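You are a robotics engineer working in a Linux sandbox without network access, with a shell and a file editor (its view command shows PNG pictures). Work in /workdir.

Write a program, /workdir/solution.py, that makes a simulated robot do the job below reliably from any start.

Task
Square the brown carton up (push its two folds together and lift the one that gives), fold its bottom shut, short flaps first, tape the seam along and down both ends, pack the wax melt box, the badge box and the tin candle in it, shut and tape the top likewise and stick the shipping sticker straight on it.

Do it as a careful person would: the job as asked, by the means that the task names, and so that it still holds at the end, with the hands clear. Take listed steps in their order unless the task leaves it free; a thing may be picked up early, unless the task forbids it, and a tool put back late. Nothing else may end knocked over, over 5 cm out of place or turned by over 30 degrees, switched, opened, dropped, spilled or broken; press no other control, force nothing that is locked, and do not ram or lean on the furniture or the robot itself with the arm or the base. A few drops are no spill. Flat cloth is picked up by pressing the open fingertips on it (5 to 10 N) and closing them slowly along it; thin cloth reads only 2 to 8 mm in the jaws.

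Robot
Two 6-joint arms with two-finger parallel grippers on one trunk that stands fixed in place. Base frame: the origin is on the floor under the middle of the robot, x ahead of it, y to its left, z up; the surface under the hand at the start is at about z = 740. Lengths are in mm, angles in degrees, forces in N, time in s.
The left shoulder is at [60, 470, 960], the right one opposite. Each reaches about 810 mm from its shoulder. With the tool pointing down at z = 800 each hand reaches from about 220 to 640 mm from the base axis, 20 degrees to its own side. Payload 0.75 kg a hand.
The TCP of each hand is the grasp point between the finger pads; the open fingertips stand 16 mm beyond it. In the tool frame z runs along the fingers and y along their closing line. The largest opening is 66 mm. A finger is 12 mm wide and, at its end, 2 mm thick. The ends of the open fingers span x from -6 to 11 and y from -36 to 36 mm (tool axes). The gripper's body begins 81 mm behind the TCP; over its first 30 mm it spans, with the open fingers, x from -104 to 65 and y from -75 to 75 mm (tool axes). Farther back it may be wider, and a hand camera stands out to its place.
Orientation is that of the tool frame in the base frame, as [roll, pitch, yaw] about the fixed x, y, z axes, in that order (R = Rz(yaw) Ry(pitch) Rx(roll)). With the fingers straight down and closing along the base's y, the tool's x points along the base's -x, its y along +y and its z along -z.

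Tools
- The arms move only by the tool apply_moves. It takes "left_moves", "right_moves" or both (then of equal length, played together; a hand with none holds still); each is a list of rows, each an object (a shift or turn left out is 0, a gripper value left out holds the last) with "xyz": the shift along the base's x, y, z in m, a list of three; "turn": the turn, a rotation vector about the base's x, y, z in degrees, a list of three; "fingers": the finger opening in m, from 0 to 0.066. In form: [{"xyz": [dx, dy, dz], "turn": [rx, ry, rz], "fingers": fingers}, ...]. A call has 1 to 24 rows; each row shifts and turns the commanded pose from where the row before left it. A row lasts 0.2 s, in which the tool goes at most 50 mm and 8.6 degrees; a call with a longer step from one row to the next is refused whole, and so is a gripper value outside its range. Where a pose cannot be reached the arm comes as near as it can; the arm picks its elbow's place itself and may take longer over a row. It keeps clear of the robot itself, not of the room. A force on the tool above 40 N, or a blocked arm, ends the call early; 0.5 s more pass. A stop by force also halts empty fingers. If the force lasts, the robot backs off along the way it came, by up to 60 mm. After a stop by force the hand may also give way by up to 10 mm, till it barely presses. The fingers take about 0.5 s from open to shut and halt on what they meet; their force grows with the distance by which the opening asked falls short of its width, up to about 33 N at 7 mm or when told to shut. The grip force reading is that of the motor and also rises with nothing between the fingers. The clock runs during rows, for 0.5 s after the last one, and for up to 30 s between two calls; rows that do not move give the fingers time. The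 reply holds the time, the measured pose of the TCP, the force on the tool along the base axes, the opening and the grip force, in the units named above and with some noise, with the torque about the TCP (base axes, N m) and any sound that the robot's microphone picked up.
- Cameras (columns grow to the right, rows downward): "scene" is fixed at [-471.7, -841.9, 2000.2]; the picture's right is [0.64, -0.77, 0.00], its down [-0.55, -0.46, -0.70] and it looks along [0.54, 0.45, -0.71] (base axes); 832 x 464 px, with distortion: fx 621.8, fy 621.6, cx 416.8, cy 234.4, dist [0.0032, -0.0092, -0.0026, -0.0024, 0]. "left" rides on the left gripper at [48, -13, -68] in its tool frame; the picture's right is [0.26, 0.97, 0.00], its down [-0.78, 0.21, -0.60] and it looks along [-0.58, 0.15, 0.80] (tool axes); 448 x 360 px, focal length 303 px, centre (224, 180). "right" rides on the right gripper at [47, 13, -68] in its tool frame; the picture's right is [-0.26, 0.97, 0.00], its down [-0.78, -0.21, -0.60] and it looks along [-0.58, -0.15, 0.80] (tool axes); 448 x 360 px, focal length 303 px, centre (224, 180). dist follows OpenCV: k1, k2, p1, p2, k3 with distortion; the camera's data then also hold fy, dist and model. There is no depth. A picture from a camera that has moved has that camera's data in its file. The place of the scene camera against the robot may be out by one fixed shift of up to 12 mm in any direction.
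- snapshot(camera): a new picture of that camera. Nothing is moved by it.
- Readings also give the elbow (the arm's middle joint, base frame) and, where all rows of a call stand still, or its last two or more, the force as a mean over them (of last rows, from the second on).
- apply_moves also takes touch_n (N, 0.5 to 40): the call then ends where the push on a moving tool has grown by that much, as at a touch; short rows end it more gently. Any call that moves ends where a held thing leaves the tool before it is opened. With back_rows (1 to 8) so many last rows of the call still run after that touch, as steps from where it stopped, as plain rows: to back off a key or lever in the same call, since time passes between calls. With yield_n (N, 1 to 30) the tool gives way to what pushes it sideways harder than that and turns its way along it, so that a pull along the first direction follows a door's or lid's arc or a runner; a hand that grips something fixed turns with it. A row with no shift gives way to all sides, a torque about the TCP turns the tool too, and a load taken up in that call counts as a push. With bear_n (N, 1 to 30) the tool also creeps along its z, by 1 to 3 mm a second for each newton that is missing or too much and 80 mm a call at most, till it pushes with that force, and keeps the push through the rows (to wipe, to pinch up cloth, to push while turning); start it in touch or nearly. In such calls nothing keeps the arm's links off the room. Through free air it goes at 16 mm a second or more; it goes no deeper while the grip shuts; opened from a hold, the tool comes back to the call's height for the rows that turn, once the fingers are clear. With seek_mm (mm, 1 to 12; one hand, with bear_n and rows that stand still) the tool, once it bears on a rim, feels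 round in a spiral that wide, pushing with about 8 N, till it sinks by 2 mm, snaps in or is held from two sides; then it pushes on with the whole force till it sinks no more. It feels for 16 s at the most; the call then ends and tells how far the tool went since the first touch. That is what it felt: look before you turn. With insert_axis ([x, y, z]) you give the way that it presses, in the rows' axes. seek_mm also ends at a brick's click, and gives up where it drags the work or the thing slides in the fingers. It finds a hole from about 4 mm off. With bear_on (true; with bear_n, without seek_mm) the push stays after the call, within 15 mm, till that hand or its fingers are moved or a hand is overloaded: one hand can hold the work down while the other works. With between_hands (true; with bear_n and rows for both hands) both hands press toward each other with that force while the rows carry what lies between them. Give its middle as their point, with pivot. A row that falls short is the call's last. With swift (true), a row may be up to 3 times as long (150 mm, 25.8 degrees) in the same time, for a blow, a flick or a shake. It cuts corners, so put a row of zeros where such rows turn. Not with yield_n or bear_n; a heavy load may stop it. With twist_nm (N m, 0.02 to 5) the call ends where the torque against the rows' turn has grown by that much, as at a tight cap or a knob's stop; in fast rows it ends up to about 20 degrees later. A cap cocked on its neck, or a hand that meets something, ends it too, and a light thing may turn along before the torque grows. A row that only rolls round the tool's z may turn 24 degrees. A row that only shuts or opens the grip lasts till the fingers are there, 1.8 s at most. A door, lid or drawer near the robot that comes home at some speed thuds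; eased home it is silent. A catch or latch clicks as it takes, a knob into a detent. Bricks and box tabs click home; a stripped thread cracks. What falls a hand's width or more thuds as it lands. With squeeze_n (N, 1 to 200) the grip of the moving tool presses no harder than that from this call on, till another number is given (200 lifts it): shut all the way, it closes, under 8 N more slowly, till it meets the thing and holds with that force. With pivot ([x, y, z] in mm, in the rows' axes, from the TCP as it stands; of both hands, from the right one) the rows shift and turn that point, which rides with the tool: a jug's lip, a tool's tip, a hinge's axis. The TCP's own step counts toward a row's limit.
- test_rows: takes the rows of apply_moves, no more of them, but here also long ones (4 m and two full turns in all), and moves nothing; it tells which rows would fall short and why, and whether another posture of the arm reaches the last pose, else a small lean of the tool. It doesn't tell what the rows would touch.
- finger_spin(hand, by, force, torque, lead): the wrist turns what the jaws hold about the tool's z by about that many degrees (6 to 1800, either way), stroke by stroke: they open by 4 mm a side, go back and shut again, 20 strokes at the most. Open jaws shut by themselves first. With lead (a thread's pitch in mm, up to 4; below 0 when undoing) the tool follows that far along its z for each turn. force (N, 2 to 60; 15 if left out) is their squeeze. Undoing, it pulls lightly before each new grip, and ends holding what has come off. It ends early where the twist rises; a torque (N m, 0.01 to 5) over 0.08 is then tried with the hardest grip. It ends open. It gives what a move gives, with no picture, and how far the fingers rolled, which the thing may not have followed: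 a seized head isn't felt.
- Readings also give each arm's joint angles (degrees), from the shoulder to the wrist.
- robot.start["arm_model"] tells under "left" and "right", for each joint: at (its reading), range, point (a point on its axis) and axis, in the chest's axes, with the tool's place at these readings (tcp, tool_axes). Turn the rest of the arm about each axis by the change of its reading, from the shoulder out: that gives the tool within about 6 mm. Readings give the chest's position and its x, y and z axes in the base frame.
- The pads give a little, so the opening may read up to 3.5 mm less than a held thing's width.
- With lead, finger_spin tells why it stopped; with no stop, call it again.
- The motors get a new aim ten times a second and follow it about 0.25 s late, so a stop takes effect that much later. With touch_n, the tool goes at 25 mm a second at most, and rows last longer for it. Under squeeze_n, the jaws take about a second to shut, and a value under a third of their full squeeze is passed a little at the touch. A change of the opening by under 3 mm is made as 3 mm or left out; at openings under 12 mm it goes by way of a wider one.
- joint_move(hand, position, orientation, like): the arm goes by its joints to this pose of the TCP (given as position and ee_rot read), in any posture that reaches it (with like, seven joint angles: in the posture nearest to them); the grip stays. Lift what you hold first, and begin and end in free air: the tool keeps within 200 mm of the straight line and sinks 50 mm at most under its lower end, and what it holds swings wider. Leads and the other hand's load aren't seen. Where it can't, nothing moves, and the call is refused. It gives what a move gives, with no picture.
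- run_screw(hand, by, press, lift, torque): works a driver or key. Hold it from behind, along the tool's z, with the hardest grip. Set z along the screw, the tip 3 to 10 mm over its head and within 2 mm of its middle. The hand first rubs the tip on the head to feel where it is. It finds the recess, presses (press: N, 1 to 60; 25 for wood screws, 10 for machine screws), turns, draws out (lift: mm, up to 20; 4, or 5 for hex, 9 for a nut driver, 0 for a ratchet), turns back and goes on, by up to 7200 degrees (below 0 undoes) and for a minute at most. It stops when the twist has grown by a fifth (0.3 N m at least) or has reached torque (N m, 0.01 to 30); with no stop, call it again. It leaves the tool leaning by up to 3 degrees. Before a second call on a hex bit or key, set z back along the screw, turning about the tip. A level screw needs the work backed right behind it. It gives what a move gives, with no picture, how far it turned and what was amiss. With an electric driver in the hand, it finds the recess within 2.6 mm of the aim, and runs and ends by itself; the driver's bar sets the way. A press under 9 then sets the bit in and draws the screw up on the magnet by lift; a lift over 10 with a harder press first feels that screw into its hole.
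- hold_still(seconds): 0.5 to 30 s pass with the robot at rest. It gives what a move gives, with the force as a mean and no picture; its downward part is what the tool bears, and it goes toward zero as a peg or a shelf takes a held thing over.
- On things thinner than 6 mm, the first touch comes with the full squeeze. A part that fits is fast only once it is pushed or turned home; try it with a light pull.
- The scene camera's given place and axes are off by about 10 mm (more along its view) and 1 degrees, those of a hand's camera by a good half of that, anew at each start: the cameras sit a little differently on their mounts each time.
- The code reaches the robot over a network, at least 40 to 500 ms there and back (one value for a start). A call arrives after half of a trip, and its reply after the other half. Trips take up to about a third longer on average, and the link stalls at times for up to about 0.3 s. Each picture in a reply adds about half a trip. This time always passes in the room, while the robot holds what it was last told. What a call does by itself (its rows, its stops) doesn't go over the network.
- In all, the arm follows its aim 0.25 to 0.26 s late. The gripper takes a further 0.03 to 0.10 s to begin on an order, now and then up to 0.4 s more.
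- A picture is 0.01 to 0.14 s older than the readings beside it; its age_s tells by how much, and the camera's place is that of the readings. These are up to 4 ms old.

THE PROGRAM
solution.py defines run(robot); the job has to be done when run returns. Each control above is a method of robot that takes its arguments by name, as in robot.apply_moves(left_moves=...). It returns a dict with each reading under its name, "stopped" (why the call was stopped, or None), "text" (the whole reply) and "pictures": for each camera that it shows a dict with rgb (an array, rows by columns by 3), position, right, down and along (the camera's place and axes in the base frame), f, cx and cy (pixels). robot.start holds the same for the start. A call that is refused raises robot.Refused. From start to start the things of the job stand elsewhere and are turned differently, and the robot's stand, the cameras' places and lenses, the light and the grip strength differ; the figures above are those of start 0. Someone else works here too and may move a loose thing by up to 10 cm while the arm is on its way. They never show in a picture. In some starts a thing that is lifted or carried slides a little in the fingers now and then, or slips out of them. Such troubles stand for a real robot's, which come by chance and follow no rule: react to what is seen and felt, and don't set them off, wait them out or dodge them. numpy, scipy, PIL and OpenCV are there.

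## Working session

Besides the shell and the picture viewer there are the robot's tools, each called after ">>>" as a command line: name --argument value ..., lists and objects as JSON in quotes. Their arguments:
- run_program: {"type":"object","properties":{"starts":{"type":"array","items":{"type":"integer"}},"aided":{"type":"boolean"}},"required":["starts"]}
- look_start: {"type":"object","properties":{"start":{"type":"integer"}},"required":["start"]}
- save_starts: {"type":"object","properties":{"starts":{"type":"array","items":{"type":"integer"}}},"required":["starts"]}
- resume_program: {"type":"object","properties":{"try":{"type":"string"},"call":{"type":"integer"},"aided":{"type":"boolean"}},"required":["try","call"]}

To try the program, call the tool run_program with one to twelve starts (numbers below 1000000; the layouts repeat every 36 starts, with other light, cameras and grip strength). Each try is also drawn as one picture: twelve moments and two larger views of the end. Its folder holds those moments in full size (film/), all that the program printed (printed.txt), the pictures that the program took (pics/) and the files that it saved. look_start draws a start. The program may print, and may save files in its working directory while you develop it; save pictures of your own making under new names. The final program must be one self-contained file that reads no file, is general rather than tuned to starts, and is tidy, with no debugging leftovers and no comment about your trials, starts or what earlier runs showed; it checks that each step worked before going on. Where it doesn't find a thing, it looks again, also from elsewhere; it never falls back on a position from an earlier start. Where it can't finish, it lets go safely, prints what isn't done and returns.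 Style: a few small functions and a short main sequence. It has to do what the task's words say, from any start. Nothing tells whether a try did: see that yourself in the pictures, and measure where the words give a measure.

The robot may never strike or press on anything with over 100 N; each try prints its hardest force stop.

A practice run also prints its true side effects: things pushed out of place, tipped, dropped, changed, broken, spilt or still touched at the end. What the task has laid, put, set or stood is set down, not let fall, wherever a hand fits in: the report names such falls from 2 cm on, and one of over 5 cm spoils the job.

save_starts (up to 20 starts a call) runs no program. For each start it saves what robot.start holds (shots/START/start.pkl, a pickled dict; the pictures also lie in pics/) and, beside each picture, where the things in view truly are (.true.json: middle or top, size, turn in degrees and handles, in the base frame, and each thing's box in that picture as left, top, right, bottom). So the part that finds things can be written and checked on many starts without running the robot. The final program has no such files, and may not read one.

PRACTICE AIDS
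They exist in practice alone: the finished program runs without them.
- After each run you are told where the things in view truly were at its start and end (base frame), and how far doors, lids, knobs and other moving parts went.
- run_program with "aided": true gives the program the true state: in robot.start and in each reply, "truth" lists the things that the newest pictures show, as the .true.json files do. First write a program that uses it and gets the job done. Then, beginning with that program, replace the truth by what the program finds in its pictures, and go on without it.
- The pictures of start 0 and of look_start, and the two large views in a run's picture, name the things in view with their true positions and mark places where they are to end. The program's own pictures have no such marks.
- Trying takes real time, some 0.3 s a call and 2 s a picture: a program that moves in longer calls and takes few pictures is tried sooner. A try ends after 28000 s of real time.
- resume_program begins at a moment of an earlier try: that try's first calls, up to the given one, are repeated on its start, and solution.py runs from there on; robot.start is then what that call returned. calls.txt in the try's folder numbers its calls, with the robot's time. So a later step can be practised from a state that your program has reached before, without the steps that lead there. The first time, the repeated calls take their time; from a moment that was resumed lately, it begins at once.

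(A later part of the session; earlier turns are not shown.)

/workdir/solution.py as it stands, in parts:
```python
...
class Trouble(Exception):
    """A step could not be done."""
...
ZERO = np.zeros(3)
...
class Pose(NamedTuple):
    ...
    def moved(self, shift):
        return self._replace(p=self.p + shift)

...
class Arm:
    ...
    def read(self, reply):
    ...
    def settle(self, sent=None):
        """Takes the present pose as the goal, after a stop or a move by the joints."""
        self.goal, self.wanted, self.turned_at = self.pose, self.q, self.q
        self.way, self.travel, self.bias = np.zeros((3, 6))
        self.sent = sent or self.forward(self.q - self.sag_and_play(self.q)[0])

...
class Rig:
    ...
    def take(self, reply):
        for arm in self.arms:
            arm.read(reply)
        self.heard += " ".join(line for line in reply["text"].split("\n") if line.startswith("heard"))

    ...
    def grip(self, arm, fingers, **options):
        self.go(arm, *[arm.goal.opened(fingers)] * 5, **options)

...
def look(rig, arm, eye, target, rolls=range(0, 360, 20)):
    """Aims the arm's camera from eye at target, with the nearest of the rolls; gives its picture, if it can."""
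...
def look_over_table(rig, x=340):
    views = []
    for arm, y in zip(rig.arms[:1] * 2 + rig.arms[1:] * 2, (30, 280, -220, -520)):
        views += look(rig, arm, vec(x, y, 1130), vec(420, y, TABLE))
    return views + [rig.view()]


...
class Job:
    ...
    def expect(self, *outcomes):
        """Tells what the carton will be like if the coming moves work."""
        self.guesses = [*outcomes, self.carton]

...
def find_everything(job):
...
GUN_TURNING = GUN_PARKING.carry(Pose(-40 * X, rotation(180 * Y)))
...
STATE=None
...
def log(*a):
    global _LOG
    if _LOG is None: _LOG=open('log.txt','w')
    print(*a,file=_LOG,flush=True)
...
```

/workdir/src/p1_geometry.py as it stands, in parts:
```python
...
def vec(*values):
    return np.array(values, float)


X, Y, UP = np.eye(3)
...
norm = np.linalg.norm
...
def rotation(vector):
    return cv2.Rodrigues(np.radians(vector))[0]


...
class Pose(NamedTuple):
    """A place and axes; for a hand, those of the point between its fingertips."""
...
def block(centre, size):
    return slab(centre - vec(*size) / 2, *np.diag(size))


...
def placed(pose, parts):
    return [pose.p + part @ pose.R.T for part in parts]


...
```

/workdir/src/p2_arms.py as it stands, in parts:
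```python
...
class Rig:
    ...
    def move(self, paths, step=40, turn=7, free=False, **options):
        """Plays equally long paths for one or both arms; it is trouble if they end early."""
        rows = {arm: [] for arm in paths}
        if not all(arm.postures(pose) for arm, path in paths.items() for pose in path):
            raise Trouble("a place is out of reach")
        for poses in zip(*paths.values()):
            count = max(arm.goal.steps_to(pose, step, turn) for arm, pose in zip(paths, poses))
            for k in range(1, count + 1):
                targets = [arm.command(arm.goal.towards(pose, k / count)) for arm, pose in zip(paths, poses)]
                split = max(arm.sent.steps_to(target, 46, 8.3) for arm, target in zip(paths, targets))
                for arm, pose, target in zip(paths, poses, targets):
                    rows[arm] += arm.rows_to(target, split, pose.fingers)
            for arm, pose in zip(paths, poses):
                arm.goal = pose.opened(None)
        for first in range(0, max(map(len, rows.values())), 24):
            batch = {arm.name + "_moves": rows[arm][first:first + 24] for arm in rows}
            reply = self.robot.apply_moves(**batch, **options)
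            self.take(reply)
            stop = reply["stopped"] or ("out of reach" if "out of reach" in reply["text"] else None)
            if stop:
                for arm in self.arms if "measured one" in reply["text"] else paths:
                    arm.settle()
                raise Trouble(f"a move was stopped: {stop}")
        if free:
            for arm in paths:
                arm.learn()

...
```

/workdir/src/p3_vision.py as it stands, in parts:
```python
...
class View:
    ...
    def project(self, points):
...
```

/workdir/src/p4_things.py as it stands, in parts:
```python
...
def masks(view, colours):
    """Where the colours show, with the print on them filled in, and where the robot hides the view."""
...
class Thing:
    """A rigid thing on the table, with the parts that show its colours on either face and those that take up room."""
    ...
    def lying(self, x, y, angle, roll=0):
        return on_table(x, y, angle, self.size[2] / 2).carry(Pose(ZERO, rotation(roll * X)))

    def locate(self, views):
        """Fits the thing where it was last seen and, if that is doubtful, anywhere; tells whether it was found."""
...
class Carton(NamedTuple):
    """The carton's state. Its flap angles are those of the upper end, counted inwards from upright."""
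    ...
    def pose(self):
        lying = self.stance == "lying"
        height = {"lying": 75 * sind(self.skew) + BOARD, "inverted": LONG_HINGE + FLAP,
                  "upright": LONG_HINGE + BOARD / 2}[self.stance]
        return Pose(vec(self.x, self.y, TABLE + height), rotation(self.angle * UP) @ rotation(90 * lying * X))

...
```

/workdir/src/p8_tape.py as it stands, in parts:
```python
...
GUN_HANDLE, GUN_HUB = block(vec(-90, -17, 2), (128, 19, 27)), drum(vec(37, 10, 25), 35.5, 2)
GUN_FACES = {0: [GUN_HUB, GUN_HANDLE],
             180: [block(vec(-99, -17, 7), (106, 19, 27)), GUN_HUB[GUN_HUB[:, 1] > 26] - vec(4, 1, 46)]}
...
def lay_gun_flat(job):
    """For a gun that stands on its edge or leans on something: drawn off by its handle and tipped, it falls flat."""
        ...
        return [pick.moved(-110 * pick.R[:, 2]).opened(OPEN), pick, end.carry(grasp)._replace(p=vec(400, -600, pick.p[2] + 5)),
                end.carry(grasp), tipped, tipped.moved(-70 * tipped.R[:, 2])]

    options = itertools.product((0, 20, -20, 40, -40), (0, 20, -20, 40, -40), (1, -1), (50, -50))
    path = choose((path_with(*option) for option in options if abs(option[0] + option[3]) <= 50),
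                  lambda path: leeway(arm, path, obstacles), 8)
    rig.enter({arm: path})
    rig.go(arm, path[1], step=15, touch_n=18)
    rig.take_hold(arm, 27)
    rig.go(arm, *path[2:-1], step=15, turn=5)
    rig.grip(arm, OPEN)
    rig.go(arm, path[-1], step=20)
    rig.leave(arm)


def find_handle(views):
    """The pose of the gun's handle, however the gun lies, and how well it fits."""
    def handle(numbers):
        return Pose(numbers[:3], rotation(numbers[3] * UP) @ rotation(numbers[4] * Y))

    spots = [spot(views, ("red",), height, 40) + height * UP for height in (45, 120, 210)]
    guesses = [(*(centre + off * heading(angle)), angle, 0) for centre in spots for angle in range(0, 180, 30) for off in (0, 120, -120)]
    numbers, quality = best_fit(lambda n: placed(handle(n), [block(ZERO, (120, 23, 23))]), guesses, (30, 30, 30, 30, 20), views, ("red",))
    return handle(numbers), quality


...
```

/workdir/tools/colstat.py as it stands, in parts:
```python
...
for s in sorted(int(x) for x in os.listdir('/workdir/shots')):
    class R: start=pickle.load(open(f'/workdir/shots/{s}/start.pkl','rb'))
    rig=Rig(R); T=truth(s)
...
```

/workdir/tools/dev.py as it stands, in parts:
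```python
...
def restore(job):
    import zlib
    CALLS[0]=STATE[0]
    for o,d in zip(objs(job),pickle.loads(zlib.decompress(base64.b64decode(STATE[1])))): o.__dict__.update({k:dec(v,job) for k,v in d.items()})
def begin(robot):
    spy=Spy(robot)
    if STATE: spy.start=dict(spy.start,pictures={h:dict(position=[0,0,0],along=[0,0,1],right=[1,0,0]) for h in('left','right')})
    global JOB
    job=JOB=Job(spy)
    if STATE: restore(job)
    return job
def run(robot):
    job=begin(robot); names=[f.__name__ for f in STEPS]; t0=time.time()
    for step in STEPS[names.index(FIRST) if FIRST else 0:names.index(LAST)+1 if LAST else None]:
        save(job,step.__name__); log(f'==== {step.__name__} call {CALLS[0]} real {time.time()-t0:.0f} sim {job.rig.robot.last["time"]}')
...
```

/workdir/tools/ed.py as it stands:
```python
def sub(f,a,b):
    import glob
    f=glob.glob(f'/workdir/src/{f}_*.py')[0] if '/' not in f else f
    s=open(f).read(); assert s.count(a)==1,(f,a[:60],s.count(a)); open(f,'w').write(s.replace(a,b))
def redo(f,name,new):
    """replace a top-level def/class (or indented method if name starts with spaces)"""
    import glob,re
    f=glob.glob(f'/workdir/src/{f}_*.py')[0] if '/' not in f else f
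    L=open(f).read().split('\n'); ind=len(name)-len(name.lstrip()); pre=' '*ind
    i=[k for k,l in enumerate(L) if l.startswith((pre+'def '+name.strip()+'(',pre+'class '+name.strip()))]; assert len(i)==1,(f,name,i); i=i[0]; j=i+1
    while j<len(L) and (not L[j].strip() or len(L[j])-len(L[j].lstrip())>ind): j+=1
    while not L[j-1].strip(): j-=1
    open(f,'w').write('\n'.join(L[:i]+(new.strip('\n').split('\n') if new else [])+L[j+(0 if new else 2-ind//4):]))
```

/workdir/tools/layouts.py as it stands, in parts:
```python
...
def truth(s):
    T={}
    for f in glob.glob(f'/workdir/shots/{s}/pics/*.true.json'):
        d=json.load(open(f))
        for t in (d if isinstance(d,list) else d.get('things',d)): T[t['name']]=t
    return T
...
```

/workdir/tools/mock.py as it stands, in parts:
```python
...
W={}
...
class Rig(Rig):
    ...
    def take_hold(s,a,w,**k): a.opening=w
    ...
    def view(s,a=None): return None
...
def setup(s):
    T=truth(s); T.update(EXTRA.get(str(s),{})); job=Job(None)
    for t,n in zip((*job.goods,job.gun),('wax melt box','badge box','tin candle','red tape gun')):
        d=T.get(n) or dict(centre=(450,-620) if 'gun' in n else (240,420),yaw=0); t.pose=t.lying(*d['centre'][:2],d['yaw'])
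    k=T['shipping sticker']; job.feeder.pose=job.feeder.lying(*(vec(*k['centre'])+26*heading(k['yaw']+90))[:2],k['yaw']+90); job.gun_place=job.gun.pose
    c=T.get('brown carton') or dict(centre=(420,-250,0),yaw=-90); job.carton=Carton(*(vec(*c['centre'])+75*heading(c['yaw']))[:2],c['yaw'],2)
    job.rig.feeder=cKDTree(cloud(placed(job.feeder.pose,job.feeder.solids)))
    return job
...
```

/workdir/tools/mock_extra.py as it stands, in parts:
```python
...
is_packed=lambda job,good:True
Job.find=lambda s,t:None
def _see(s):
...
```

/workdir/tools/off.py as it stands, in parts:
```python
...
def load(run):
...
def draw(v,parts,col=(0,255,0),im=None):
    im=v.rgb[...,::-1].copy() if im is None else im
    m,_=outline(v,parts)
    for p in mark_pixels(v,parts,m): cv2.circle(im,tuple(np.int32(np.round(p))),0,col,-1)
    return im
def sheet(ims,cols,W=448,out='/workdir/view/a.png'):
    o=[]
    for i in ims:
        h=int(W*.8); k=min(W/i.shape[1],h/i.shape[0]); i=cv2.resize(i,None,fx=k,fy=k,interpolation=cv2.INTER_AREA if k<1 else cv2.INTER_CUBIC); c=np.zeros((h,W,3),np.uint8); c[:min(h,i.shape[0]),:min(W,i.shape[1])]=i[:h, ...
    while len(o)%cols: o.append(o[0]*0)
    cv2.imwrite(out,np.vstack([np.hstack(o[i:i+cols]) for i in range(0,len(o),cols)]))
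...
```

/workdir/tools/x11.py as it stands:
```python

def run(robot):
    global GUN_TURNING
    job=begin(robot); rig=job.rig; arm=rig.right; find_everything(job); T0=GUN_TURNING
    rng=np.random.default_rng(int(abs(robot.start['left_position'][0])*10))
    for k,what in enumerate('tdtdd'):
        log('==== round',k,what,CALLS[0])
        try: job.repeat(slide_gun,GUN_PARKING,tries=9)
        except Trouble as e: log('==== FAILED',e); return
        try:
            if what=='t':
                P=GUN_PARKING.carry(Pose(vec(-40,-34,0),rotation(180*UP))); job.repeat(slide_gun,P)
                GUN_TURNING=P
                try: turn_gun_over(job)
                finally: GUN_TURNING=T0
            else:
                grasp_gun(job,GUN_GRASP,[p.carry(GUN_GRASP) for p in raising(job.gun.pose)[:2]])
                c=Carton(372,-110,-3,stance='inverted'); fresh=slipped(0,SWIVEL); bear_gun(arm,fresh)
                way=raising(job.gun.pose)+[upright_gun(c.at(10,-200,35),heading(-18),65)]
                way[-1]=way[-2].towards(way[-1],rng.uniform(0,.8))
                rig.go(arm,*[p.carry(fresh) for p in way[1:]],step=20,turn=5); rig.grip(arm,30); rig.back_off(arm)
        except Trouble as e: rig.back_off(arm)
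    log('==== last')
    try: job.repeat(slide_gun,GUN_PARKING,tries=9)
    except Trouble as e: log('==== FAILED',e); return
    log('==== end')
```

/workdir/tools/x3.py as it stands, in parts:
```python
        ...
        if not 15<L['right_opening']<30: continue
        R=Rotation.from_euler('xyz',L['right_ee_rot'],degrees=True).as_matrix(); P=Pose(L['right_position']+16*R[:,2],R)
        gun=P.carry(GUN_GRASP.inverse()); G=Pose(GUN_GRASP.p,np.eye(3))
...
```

```bash
cd /workdir; python3 - <<'EOF'
s=open('tools/bd').read()
s=s.replace("LAST={o.get('last')!r}\\n\"","LAST={o.get('last')!r}\\nLATER={o.get('later')}\\n\"")
open('tools/bd','w').write(s)
s=open('tools/dev.py').read()
s=s.replace("    if STATE: restore(job)\n","""    if STATE: restore(job)
    if LATER:
        CALLS[0]=LATER; job.rig.take(robot.start); job.expect()
        for a in job.rig.arms: a.settle()
""")
open('tools/dev.py','w').write(s)
s=open('tools/x11.py').read().replace("find_everything(job); ","").replace("'tdtdd'","'ddddd'")
open('tools/x12.py','w').write(s)
EOF
tools/bd from=085_start24:clear_the_bench later=174 x=x12; grep -n "^LATER" solution.py
```

```text
resume 085_start24 call 40
1843:LATER=174
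```

>>> resume_program --try "087_start24" --call 174 --aided true

```text
start 24: the program ran to its end; ended at 1475 s after 581 calls; force stops 0; side effects: none; picture: runs/088_start24/film.png
truly, at the start (base frame, mm): brown carton middle [446.0, -269.0, 742.0], turned -83.0 degrees; wax melt box middle [330.0, -53.0, 756.0], turned 80.0 degrees; brown carton inside top [402.0, -275.0, 818.0], turned -83.0 degrees; badge box middle [289.0, 175.0, 754.0], turned 50.0 degrees; tin candle middle [234.0, 43.0, 758.0], turned 156.0 degrees; shipping sticker middle [387.0, 119.0, 815.0], turned -96.0 degrees; label feeder middle [413.0, 117.0, 777.0], turned -96.0 degrees; brown carton left bottom flap middle [358.0, -250.0, 748.0], turned to 0.0 degrees (shut 90.0, open 0.0); brown carton front bottom flap middle [358.0, -280.0, 742.0], turned to 0.0 degrees (shut 90.0, open 0.0); brown carton left wall middle [442.0, -239.0, 748.0], turned to 2.0 degrees (shut 90.0, open 0.0); brown carton back bottom flap middle [376.0, -429.0, 751.0], turned to 0.0 degrees (shut 90.0, open 0.0); brown carton left top flap middle [527.0, -229.0, 748.0], turned to 0.0 degrees (shut 90.0, open 0.0); brown carton back wall middle [464.0, -418.0, 751.0], turned to 178.0 degrees (shut 90.0, open 0.0); brown carton front top flap middle [534.0, -258.0, 742.0], turned to 0.0 degrees (shut 90.0, open 0.0); brown carton right bottom flap middle [384.0, -458.0, 744.0], turned to -0.0 degrees (shut 90.0, open 0.0); brown carton right wall middle [468.0, -448.0, 744.0], turned to 2.0 degrees (shut 90.0, open 0.0)
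truly, at the end (base frame, mm): wax melt box middle [330.0, -53.0, 756.0], turned 80.0 degrees; brown carton inside top [489.0, -246.0, 819.0], turned -72.0 degrees; badge box middle [289.0, 175.0, 754.0], turned 50.0 degrees; tin candle middle [234.0, 43.0, 758.0], turned 156.0 degrees; shipping sticker middle [387.0, 119.0, 815.0], turned -96.0 degrees; red tape gun middle [372.0, -497.0, 789.0], turned 113.0 degrees; label feeder middle [413.0, 117.0, 777.0], turned -96.0 degrees; brown carton back bottom flap middle [494.0, -402.0, 751.0], turned to 0.5 degrees (shut 90.0, open 0.0); brown carton right bottom flap middle [507.0, -429.0, 744.0], turned to -0.1 degrees (shut 90.0, open 0.0); brown carton front bottom flap middle [447.0, -260.0, 743.0], turned to 1.2 degrees (shut 90.0, open 0.0); brown carton left bottom flap middle [441.0, -230.0, 749.0], turned to -0.8 degrees (shut 90.0, open 0.0); brown carton back wall middle [578.0, -374.0, 751.0], turned to 178.0 degrees (shut 90.0, open 0.0); brown carton right wall middle [587.0, -403.0, 745.0], turned to 2.0 degrees (shut 90.0, open 0.0); brown carton left wall middle [522.0, -203.0, 749.0], turned to 2.0 degrees (shut 90.0, open 0.0); brown carton back top flap middle [663.0, -347.0, 752.0], turned to -1.3 degrees (shut 90.0, open 0.0); brown carton right top flap middle [668.0, -377.0, 746.0], turned to 1.3 degrees (shut 90.0, open 0.0)
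truly, parts that move: brown carton left bottom flap turns from 90 (shut) to 0 (open) degrees: 0 at the start, -0.8 to 0 on the way, -0.8 at the end; brown carton front bottom flap turns from 90 (shut) to 0 (open) degrees: 0 at the start, 0 to 1.3 on the way, 1.2 at the end; brown carton left wall turns from 90 (shut) to 0 (open) degrees: 2 at the start, 2 to 3 on the way, 2 at the end; brown carton back bottom flap turns from 90 (shut) to 0 (open) degrees: 0 at the start, 0 to 0.5 on the way, 0.5 at the end; brown carton left top flap turns from 90 (shut) to 0 (open) degrees: 0 at the start, -0.4 to 0.3 on the way, -0.4 at the end; brown carton back wall turns from 90 (shut) to 0 (open) degrees: 178 at the start, 177 to 178 on the way, 178 at the end; brown carton front top flap turns from 90 (shut) to 0 (open) degrees: 0 at the start, -0.4 to 0.2 on the way, -0.4 at the end; brown carton right bottom flap turns from 90 (shut) to 0 (open) degrees: -0 at the start, -0.1 to 0.2 on the way, -0.1 at the end
```

```bash
cd /workdir; grep -E "====|##|!" runs/088*/log.txt | grep -v "grasp_gun tape" | sed 's/  *## //; s/tape gun //; s/ | true//; s/\.0\b//g; s/a move was stopped: //' | cut -c1-100 | head -70
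```

```text
==== round 0 d 174
[177] find NOT FOUND 2.5 5.1 ([469, -415, 780], 141, 2)
[186] find 471.8 -415.9 140.4 0 8.1 ([469, -415, 780], 141, 2)
[201] find 418.2 -642.2 7 8.1 ([421, -642, 769], 8, 0)
==== round 1 d 213
[216] find 321.1 -679.3 -71.9 0.8 5.8 ([289, -487, 767], 111, 174)
      ! stopped in row 19 (right hand): the arm was blocked; the commanded pose is now the measured 
TROUBLE stopped in row 19 (right hand): the arm was blocked; the commanded pose is now the measured 
[235] find 459.2 -542.3 64.7 0.6 7.7 ([457, -546, 767], 65, 176)
[250] find NOT FOUND 0.7 5.4 ([391, -654, 767], -176, 174)
[259] find NOT FOUND 1.5 1.9 ([392, -657, 767], -176, 176)
TROUBLE the is nowhere to be seen
[285] find 277.4 -667.1 -162.6 1.2 7.1 ([285, -662, 768], -165, 174)
[299] find NOT FOUND 0.7 5.8 ([388, -653, 767], -175, 176)
[308] find NOT FOUND 1.4 4.9 ([388, -653, 767], -175, 176)
TROUBLE the is nowhere to be seen
TROUBLE the right hand has no proper hold
[338] find 385 -654.4 -174.5 0.8 5.9 ([388, -654, 767], -175, 176)
[353] find 412.4 -649.8 5.1 7.9 ([414, -650, 769], 6, 0)
      ! heard: thud
==== round 2 d 365
[368] find NOT FOUND 1.3 4.5 ([372, -500, 789], 111, 90)
[377] find NOT FOUND 1.6 4.1 ([372, -500, 789], 111, 90)
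TROUBLE the is nowhere to be seen
TROUBLE the right hand has no proper hold
[407] find NOT FOUND 1.2 3.7 ([373, -500, 789], 112, 90)
[416] find NOT FOUND 1.6 3.3 ([373, -500, 789], 112, 90)
TROUBLE the is nowhere to be seen
TROUBLE the right hand has no proper hold
[446] find NOT FOUND 1.4 3.1 ([374, -499, 789], 113, 90)
[455] find NOT FOUND 1.6 3.2 ([374, -499, 789], 113, 90)
TROUBLE the is nowhere to be seen
TROUBLE the right hand has no proper hold
[485] find NOT FOUND 1.3 3.4 ([373, -499, 789], 112, 90)
[494] find NOT FOUND 1.5 3.9 ([373, -499, 789], 112, 90)
TROUBLE the is nowhere to be seen
TROUBLE the right hand has no proper hold
[524] find NOT FOUND 1.3 3.3 ([373, -499, 789], 112, 90)
[533] find NOT FOUND 1.6 3.9 ([373, -499, 789], 112, 90)
TROUBLE the is nowhere to be seen
TROUBLE the right hand has no proper hold
[563] find NOT FOUND 1.2 3.2 ([373, -499, 789], 112, 90)
[572] find NOT FOUND 1.5 3.4 ([373, -499, 789], 112, 90)
TROUBLE the is nowhere to be seen
TROUBLE the right hand has no proper hold
[602] find NOT FOUND 1.5 3.1 ([374, -498, 789], 113, 90)
[611] find NOT FOUND 1.5 3.3 ([374, -498, 789], 113, 90)
TROUBLE the is nowhere to be seen
TROUBLE the right hand has no proper hold
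[641] find NOT FOUND 0.9 3.1 ([373, -498, 789], 112, 90)
[650] find NOT FOUND 1.5 3.2 ([373, -498, 789], 112, 90)
TROUBLE the is nowhere to be seen
TROUBLE the right hand has no proper hold
[680] find NOT FOUND 1.5 3.6 ([373, -497, 789], 113, 90)
[689] find NOT FOUND 1.5 3.2 ([373, -497, 789], 113, 90)
TROUBLE the is nowhere to be seen
TROUBLE the right hand has no proper hold
[719] find NOT FOUND 1.4 3.3 ([373, -497, 789], 113, 90)
[728] find NOT FOUND 1.6 3.3 ([373, -497, 789], 113, 90)
TROUBLE the is nowhere to be seen
TROUBLE the right hand has no proper hold
TROUBLE the right hand has no proper hold
==== FAILED the right hand has no proper hold
```

```bash
cd /workdir; sed -n '/\[377\] find/,/\[407\] find/p' runs/088*/log.txt | grep -E "lay_gun|take_hold|enter" | cut -c1-130; sed -n '/\[308\] find/,/\[338\] find/p' runs/088*/log.txt | grep -E "lay_gun|take_hold|enter" | cut -c1-130; cat > /tmp/t.py <<'EOF'
exec(open('/workdir/tools/off.py').read())
rig,V,T=load('088'); D={v.n:v for v in V}
print([v.n for v in V if 213<v.n<400])
print(D[368].truth.get('red tape gun'))
sheet([D[n].rgb[...,::-1] for n in (215,216,249,250,298,367,368,374)if n in D],4,400)
EOF
python3 /tmp/t.py
```

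```text
[394] enter r 409.2 -613.7 864.3 e -3.2 -2.5 -0.2 F -3 2 0 P 0 0 0  op 65.8 q -29 22 97 11 77 32
[395] lay_gun_flat r 402.1 -575.2 759.9 e 3.2 1.4 -1.0 F 0 0 2 P 0 0 0  op 65.8 q -24 30 107 14 58 31
[396] take_hold r 401.8 -574.8 759.4 e 3.0 1.8 -1.5 F 1 -1 6 P 0 0 0  op 33.6 q -24 31 107 15 58 30
[325] enter r 487.9 -667.5 844.3 e -1.0 -2.7 -2.6 F -3 2 1 P 0 0 0  op 65.8 q -23 32 82 -4 70 -30
[326] lay_gun_flat r 481.2 -664.5 739.6 e 0.6 1.0 2.5 F 0 0 1 P 0 0 0  op 65.8 q -23 41 88 -4 54 -29
[327] take_hold r 480.4 -664.0 738.2 e -0.2 1.4 1.0 F -1 0 3 P 0 0 0  op 21.6 q -23 41 88 -4 54 -29
[215, 216, 219, 220, 234, 235, 238, 239, 249, 250, 252, 254, 256, 258, 259, 261, 263, 265, 267, 268, 270, 272, 274, 284, 285, 288, 289, 298, 299, 301, 303, 305, 307, 308, 310, 312, 314, 316, 317, 319, 321, 323, 337, 338, 341, 342, 352, 353, 356, 357, 367, 368, 370, 372, 374, 376, 377, 379, 381, 383, 385, 386, 388, 390, 392]
{'name': 'red tape gun', 'centre': [372.0, -500.0, 789.0], 'size': [307.0, 125.0, 58.0], 'yaw': 111.0, 'tilt': 90, 'foot_top_z': [676.0, 903.0], 'handles': [[405.0, -588.0, 772.0]]}
```

View /workdir/view/a.png

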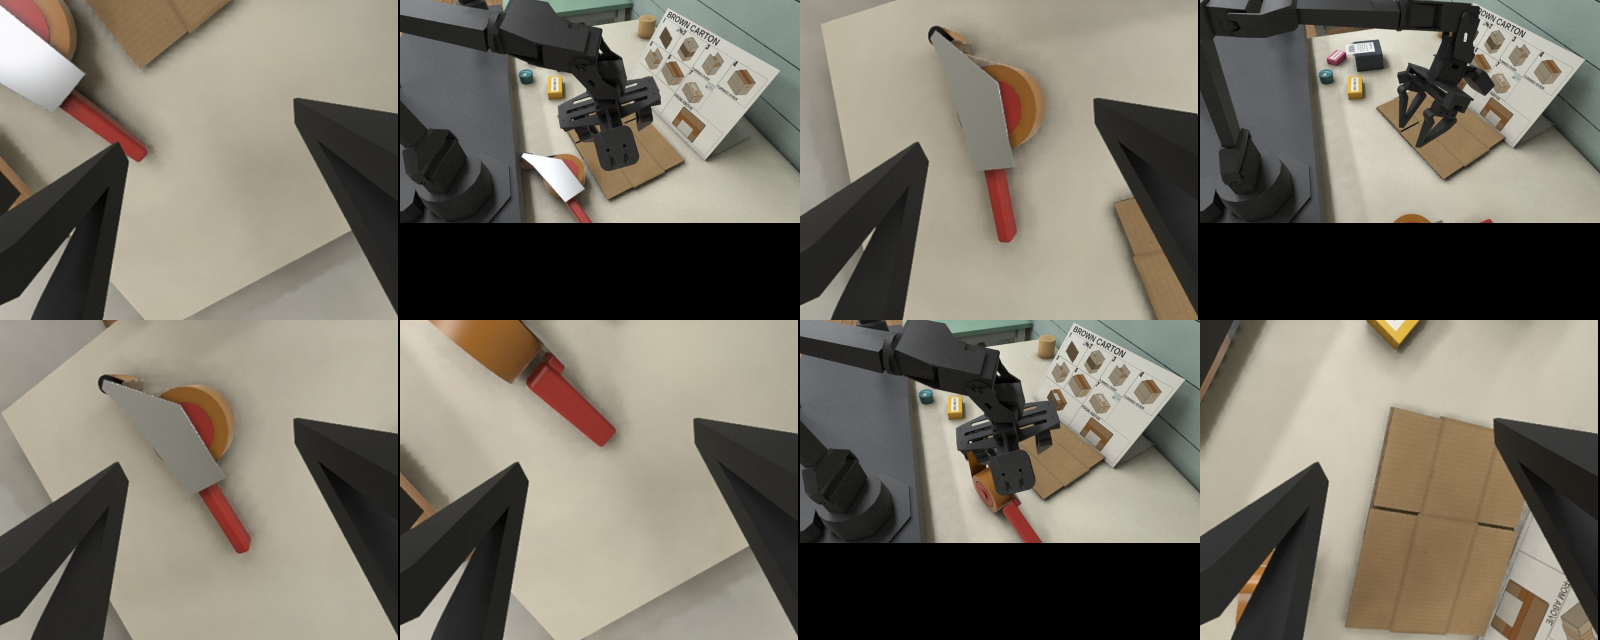

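```bash
cd /workdir; cat > /tmp/t.py <<'EOF'
exec(open('/workdir/tools/off.py').read())
gun=Thing("tape gun", ("red",), (306, 125, 58), 360, GUN_FACES,sure=.58); ims=[]
for r,ns in (('088',(234,249,298,305,337,341)),('087_start16',(106,110))):
    rig,V,T=load(r); D={v.n:v for v in V}
    for n in ns:
        v=D[n]; t=v.truth.get('red tape gun') or D[n+1].truth.get('red tape gun') or D[n-2].truth.get('red tape gun')
        if not t: continue
        P=placed(gun.lying(*t['centre'][:2],t['yaw'],180),GUN_FACES[180]); red=masks(v,('red',))[0]
        im=v.rgb[...,::-1].copy(); im[red>.5]=(255,0,255); im=draw(v,P,im=im); c=np.int32(v.project(np.vstack(P)).mean(0)); c=np.clip(c,(110,110),(338,250))
        ims.append(im[c[1]-110:c[1]+110,c[0]-110:c[0]+110]); print(n,t['tilt'])
sheet(ims,4,420)
EOF
python3 /tmp/t.py | paste -sd' '
```

```text
234 176 249 176 298 176Traceback (most recent call last):
  File "/tmp/t.py", line 6, in <module>
    v=D[n]; t=v.truth.get('red tape gun') or D[n+1].truth.get('red tape gun') or D[n-2].truth.get('red tape gun')
                                             ~^^^^^
KeyError: 306
```

```bash
cd /workdir; sed -i "s/t=v.truth.get('red tape gun') or D\[n+1\].truth.get('red tape gun') or D\[n-2\].truth.get('red tape gun')/t=next((D[k].truth['red tape gun'] for k in (n,n+1,n+2,n-2) if k in D and 'red tape gun' in D[k].truth),None)/" /tmp/t.py; python3 /tmp/t.py | paste -sd' '
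```

```text
234 176 249 176 298 176 305 176 337 176 341 176 106 176 110 176
```

View /workdir/view/a.png

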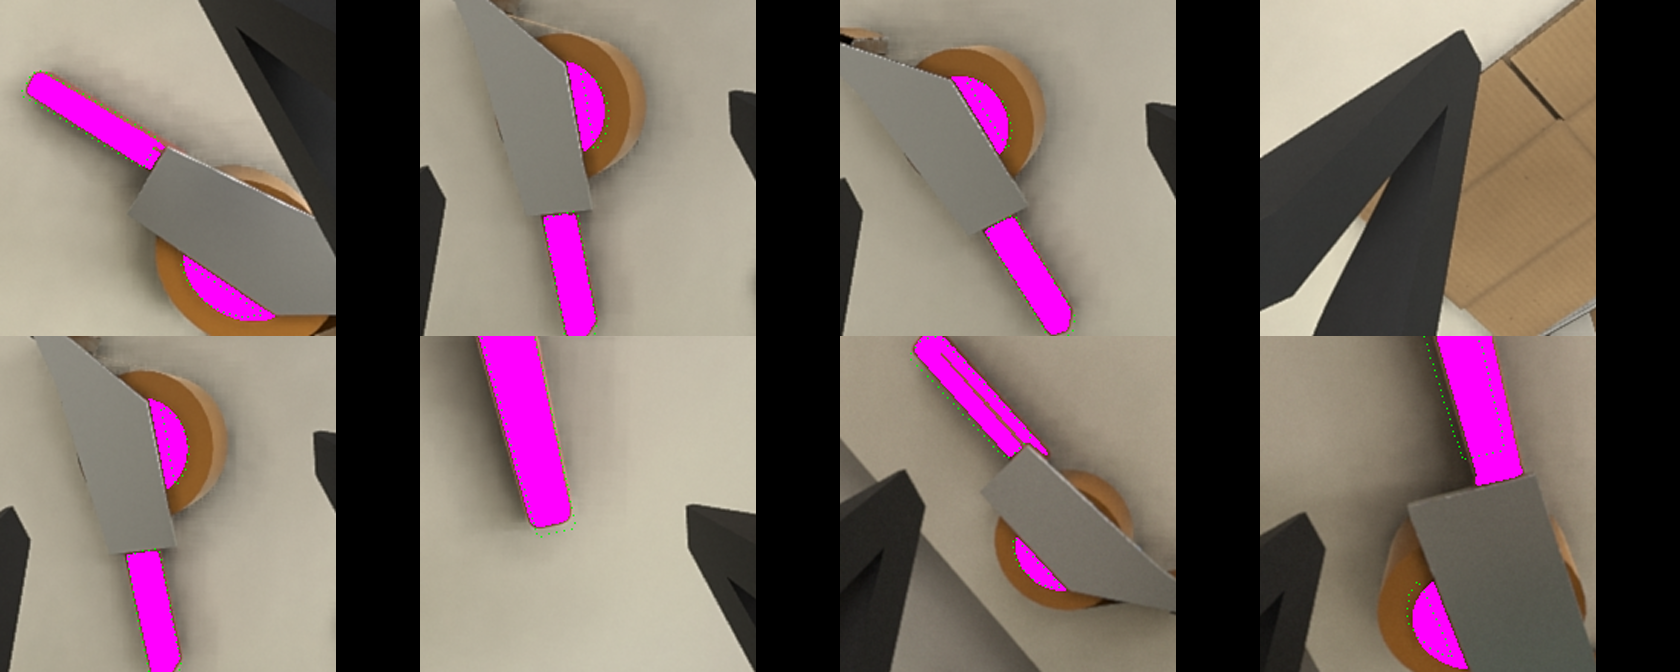

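```bash
cd /workdir; cat > /tmp/t.py <<'EOF'
exec(open('/workdir/tools/off.py').read())
G=[]
for r,lo,hi in (('088',174,460),('087_start24',170,240),('087_start16',105,125),('087_start3',105,160),('085_start3',320,330)):
    rig,V,T=load(r); H=[]
    for v in V:
        if not lo<=v.n<=hi or not v.by.startswith(('find','look_over_table<find')): continue
        if H and v.n-H[-1][-1].n<=2 and H[-1][-1].arm is not None: H[-1].append(v)
        else: H.append([v])
    G+=H
def tr(g):
    t=[v.truth['red tape gun'] for v in g if 'red tape gun' in v.truth]; return t[0] if t else None
G=[g for g in G if tr(g) and tr(g)['tilt']>20]
print([ (g[0].n,tr(g)['tilt']) for g in G])
for hb,cut,sh in (((-99,-17,7),(106,19,27)),26,(4,1,46)),(((-97,-17,7),(110,20,30)),20,(4,1,46)):
  if 1:
    F={180:[block(vec(*hb[0]),hb[1]),GUN_HUB[GUN_HUB[:,1]>cut]-vec(*sh)]}; out=[]
    for g in G:
        gun=Thing("tape gun", ("red",), (306, 125, 58), 360, F,sure=0); Q=[]; bf=best_fit
        def best_fit(*a): x=bf(*a); Q.append(x[1]); return x
        gun.locate(g); best_fit=bf; t=tr(g); e=norm(gun.pose.p[:2]-t['centre'][:2]) if gun.pose else 999
        out.append(('E' if t['tilt']<150 else '')+'%.2f'%Q[-1]+('(%d)'%e if e>8 and t['tilt']>150 else ''))
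    print(cut,*out)
EOF
python3 /tmp/t.py
```

```text
[(215, 176), (234, 176), (249, 176), (252, 174), (284, 175), (298, 176), (301, 176), (337, 176), (367, 90), (370, 90), (406, 90), (409, 90), (445, 90), (448, 90), (176, 92), (193, 92), (196, 92), (217, 92), (220, 92), (229, 92), (106, 176), (121, 176), (106, 176), (121, 176), (136, 176), (151, 176), (324, 176)]
26 0.58(195) 0.77 0.54 0.19(163) 0.71(9) 0.58 0.49 0.59 E0.45 E0.41 E0.37 E0.33 E0.31 E0.32 E0.65 E0.30 E0.44 E0.35 E0.35 E0.41 0.80 0.76 0.83 0.81 0.69 0.69 0.73
20 0.34(194) 0.71 0.58 0.15(39) 0.81 0.61 0.60 0.60 E0.48 E0.43 E0.39 E0.37 E0.39 E0.43 E0.64 E0.25 E0.40 E0.31 E0.34 E0.34 0.60 0.44(201) 0.59 0.85 0.68 0.71 0.76
```

```bash
cd /workdir; cat > /tmp/e.py <<'EOF'
exec(open('/workdir/tools/ed.py').read())
sub('p5',"sure=.58","sure=.52")
sub('p8',"    rig.take_hold(arm, 27)\n","    rig.grip(arm, 0, squeeze_n=200)\n")
sub('p8',"[block(ZERO, (120, 23, 23))]","[block(ZERO, (120, 25, 25))]")
redo('p5','    find','''
    def look_at(self, thing):
        rig, place = self.rig, thing.pose.p
        arm = rig.left if place[1] > -100 else rig.right
        eye = place + (arm.home - place) * min(1, 130 / norm((arm.home - place)[:2]))
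        return thing.locate(look(rig, arm, vec(min(eye[0], 430), eye[1], 1110), place) + [rig.view()])

    def find(self, thing, sweeps=3):
        """Looks for a thing where it was last seen, then all over the table, and once more if it has moved."""
        before = thing.pose
        tries = (thing.locate(look_over_table(self.rig, x)) for x in (340, 270, 400)[:sweeps])
        if not (before and self.look_at(thing) or any(tries)):
            raise Trouble(f"the {thing.name} is nowhere to be seen")
        if not before or norm(thing.pose.p - before.p) > 40:
            self.look_at(thing)
''')
EOF
python3 /tmp/e.py; python3 - <<'EOF'
import pickle
P=[list(pickle.load(open(f'/workdir/shots/{s}/start.pkl','rb'))['left_position'])+list(pickle.load(open(f'/workdir/shots/{s}/start.pkl','rb'))['right_position']) for s in (36,38)]
s=open('/workdir/tools/x11.py').read().replace("def run(robot):\n","_run=run\ndef run(robot):\n    if min(norm(np.r_[robot.start['left_position'],robot.start['right_position']]-p) for p in np.array(%r))>3: return _run(robot)\n"%[[float(x) for x in p] for p in P],1).replace("    global GUN_TURNING\n","").replace("def run(robot):\n    if","def run(robot):\n    global GUN_TURNING\n    if").replace("'tdtdd'","'dddddd'").replace("tries=9","tries=6").replace("        log('==== round'","        if CALLS[0]>480: break\n        log('==== round'")
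open('/workdir/tools/x13.py','w').write(s)
EOF
head -8 tools/x13.py | cut -c1-200; tools/bd x=x13; python3 tools/mock.py 5; python3 -m pyflakes solution.py 2>/dev/null | head
```

```text
_run=run
def run(robot):
    global GUN_TURNING
    if min(norm(np.r_[robot.start['left_position'],robot.start['right_position']]-p) for p in np.array([[334.0, 114.1, 1004.8, 269.9, -102.0, 1062.0], [367.1, 198.9, 1017.5, 336.1, -106.8, 995.3]]))>3
    job=begin(robot); rig=job.rig; arm=rig.right; find_everything(job); T0=GUN_TURNING
    rng=np.random.default_rng(int(abs(robot.start['left_position'][0])*10))
    for k,what in enumerate('dddddd'):
5 FAIL clear_the_bench Traceback (most recent call last):
  File "/workdir/tools/mock.py", line 68, in <module>
    for step in STEPS[1:]: step(job)
                           ~~~~^^^^^
  File "<string>", line 1792, in clear_the_bench
  File "<string>", line 974, in repeat
  File "<string>", line 1477, in slide_gun
TypeError: <lambda>() got an unexpected keyword argument 'sweeps'

5 0s
```

```bash
cd /workdir; sed -i 's/Job.find=lambda s,t:None/Job.find=lambda s,t,**k:None/' tools/mock_extra.py; python3 tools/mock.py 5; cat > /tmp/t.py <<'EOF'
import sys; sys.argv=['x']
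src=open('/workdir/tools/mock.py').read().split("if __name__")[0]; exec(src)
rng=np.random.default_rng(0)
job=setup(16); job.carton=Carton(372,-110,-3,88,52,88,52,88,'inverted')
for g,y in zip(job.goods,(200,290,380)): g.pose=g.lying(330,y,0)
look_over_table=lambda *a:[]
for k in range(16):
    W.clear(); x,y,a=rng.uniform(280,690),rng.uniform(-700,-300),rng.uniform(-180,180)
    find_handle=lambda v:(Pose(vec(x,y,775),rotation(a*UP)@rotation(15*Y)),.8)
    try: lay_gun_flat(job); print(round(x),round(y),round(a),[(k[2],v[0]) for k,v in W.items() if v[0]<6])
    except Exception as e: print(round(x),round(y),round(a),'fail',e)
EOF
python3 /tmp/t.py | paste -sd'|'
```

```text
5 7s
541 -592 -165 []|287 -375 149 []|529 -408 16 []|663 -374 -179 []|632 -687 83 []|352 -355 15 []|403 -531 -170 []|331 -432 53 []|532 -547 179 []|682 -426 54 []|562 -544 -131 []|576 -490 -68 []|479 -344 156 []|427 -471 -64 []|524 -565 -39 []|645 -609 44 []
```

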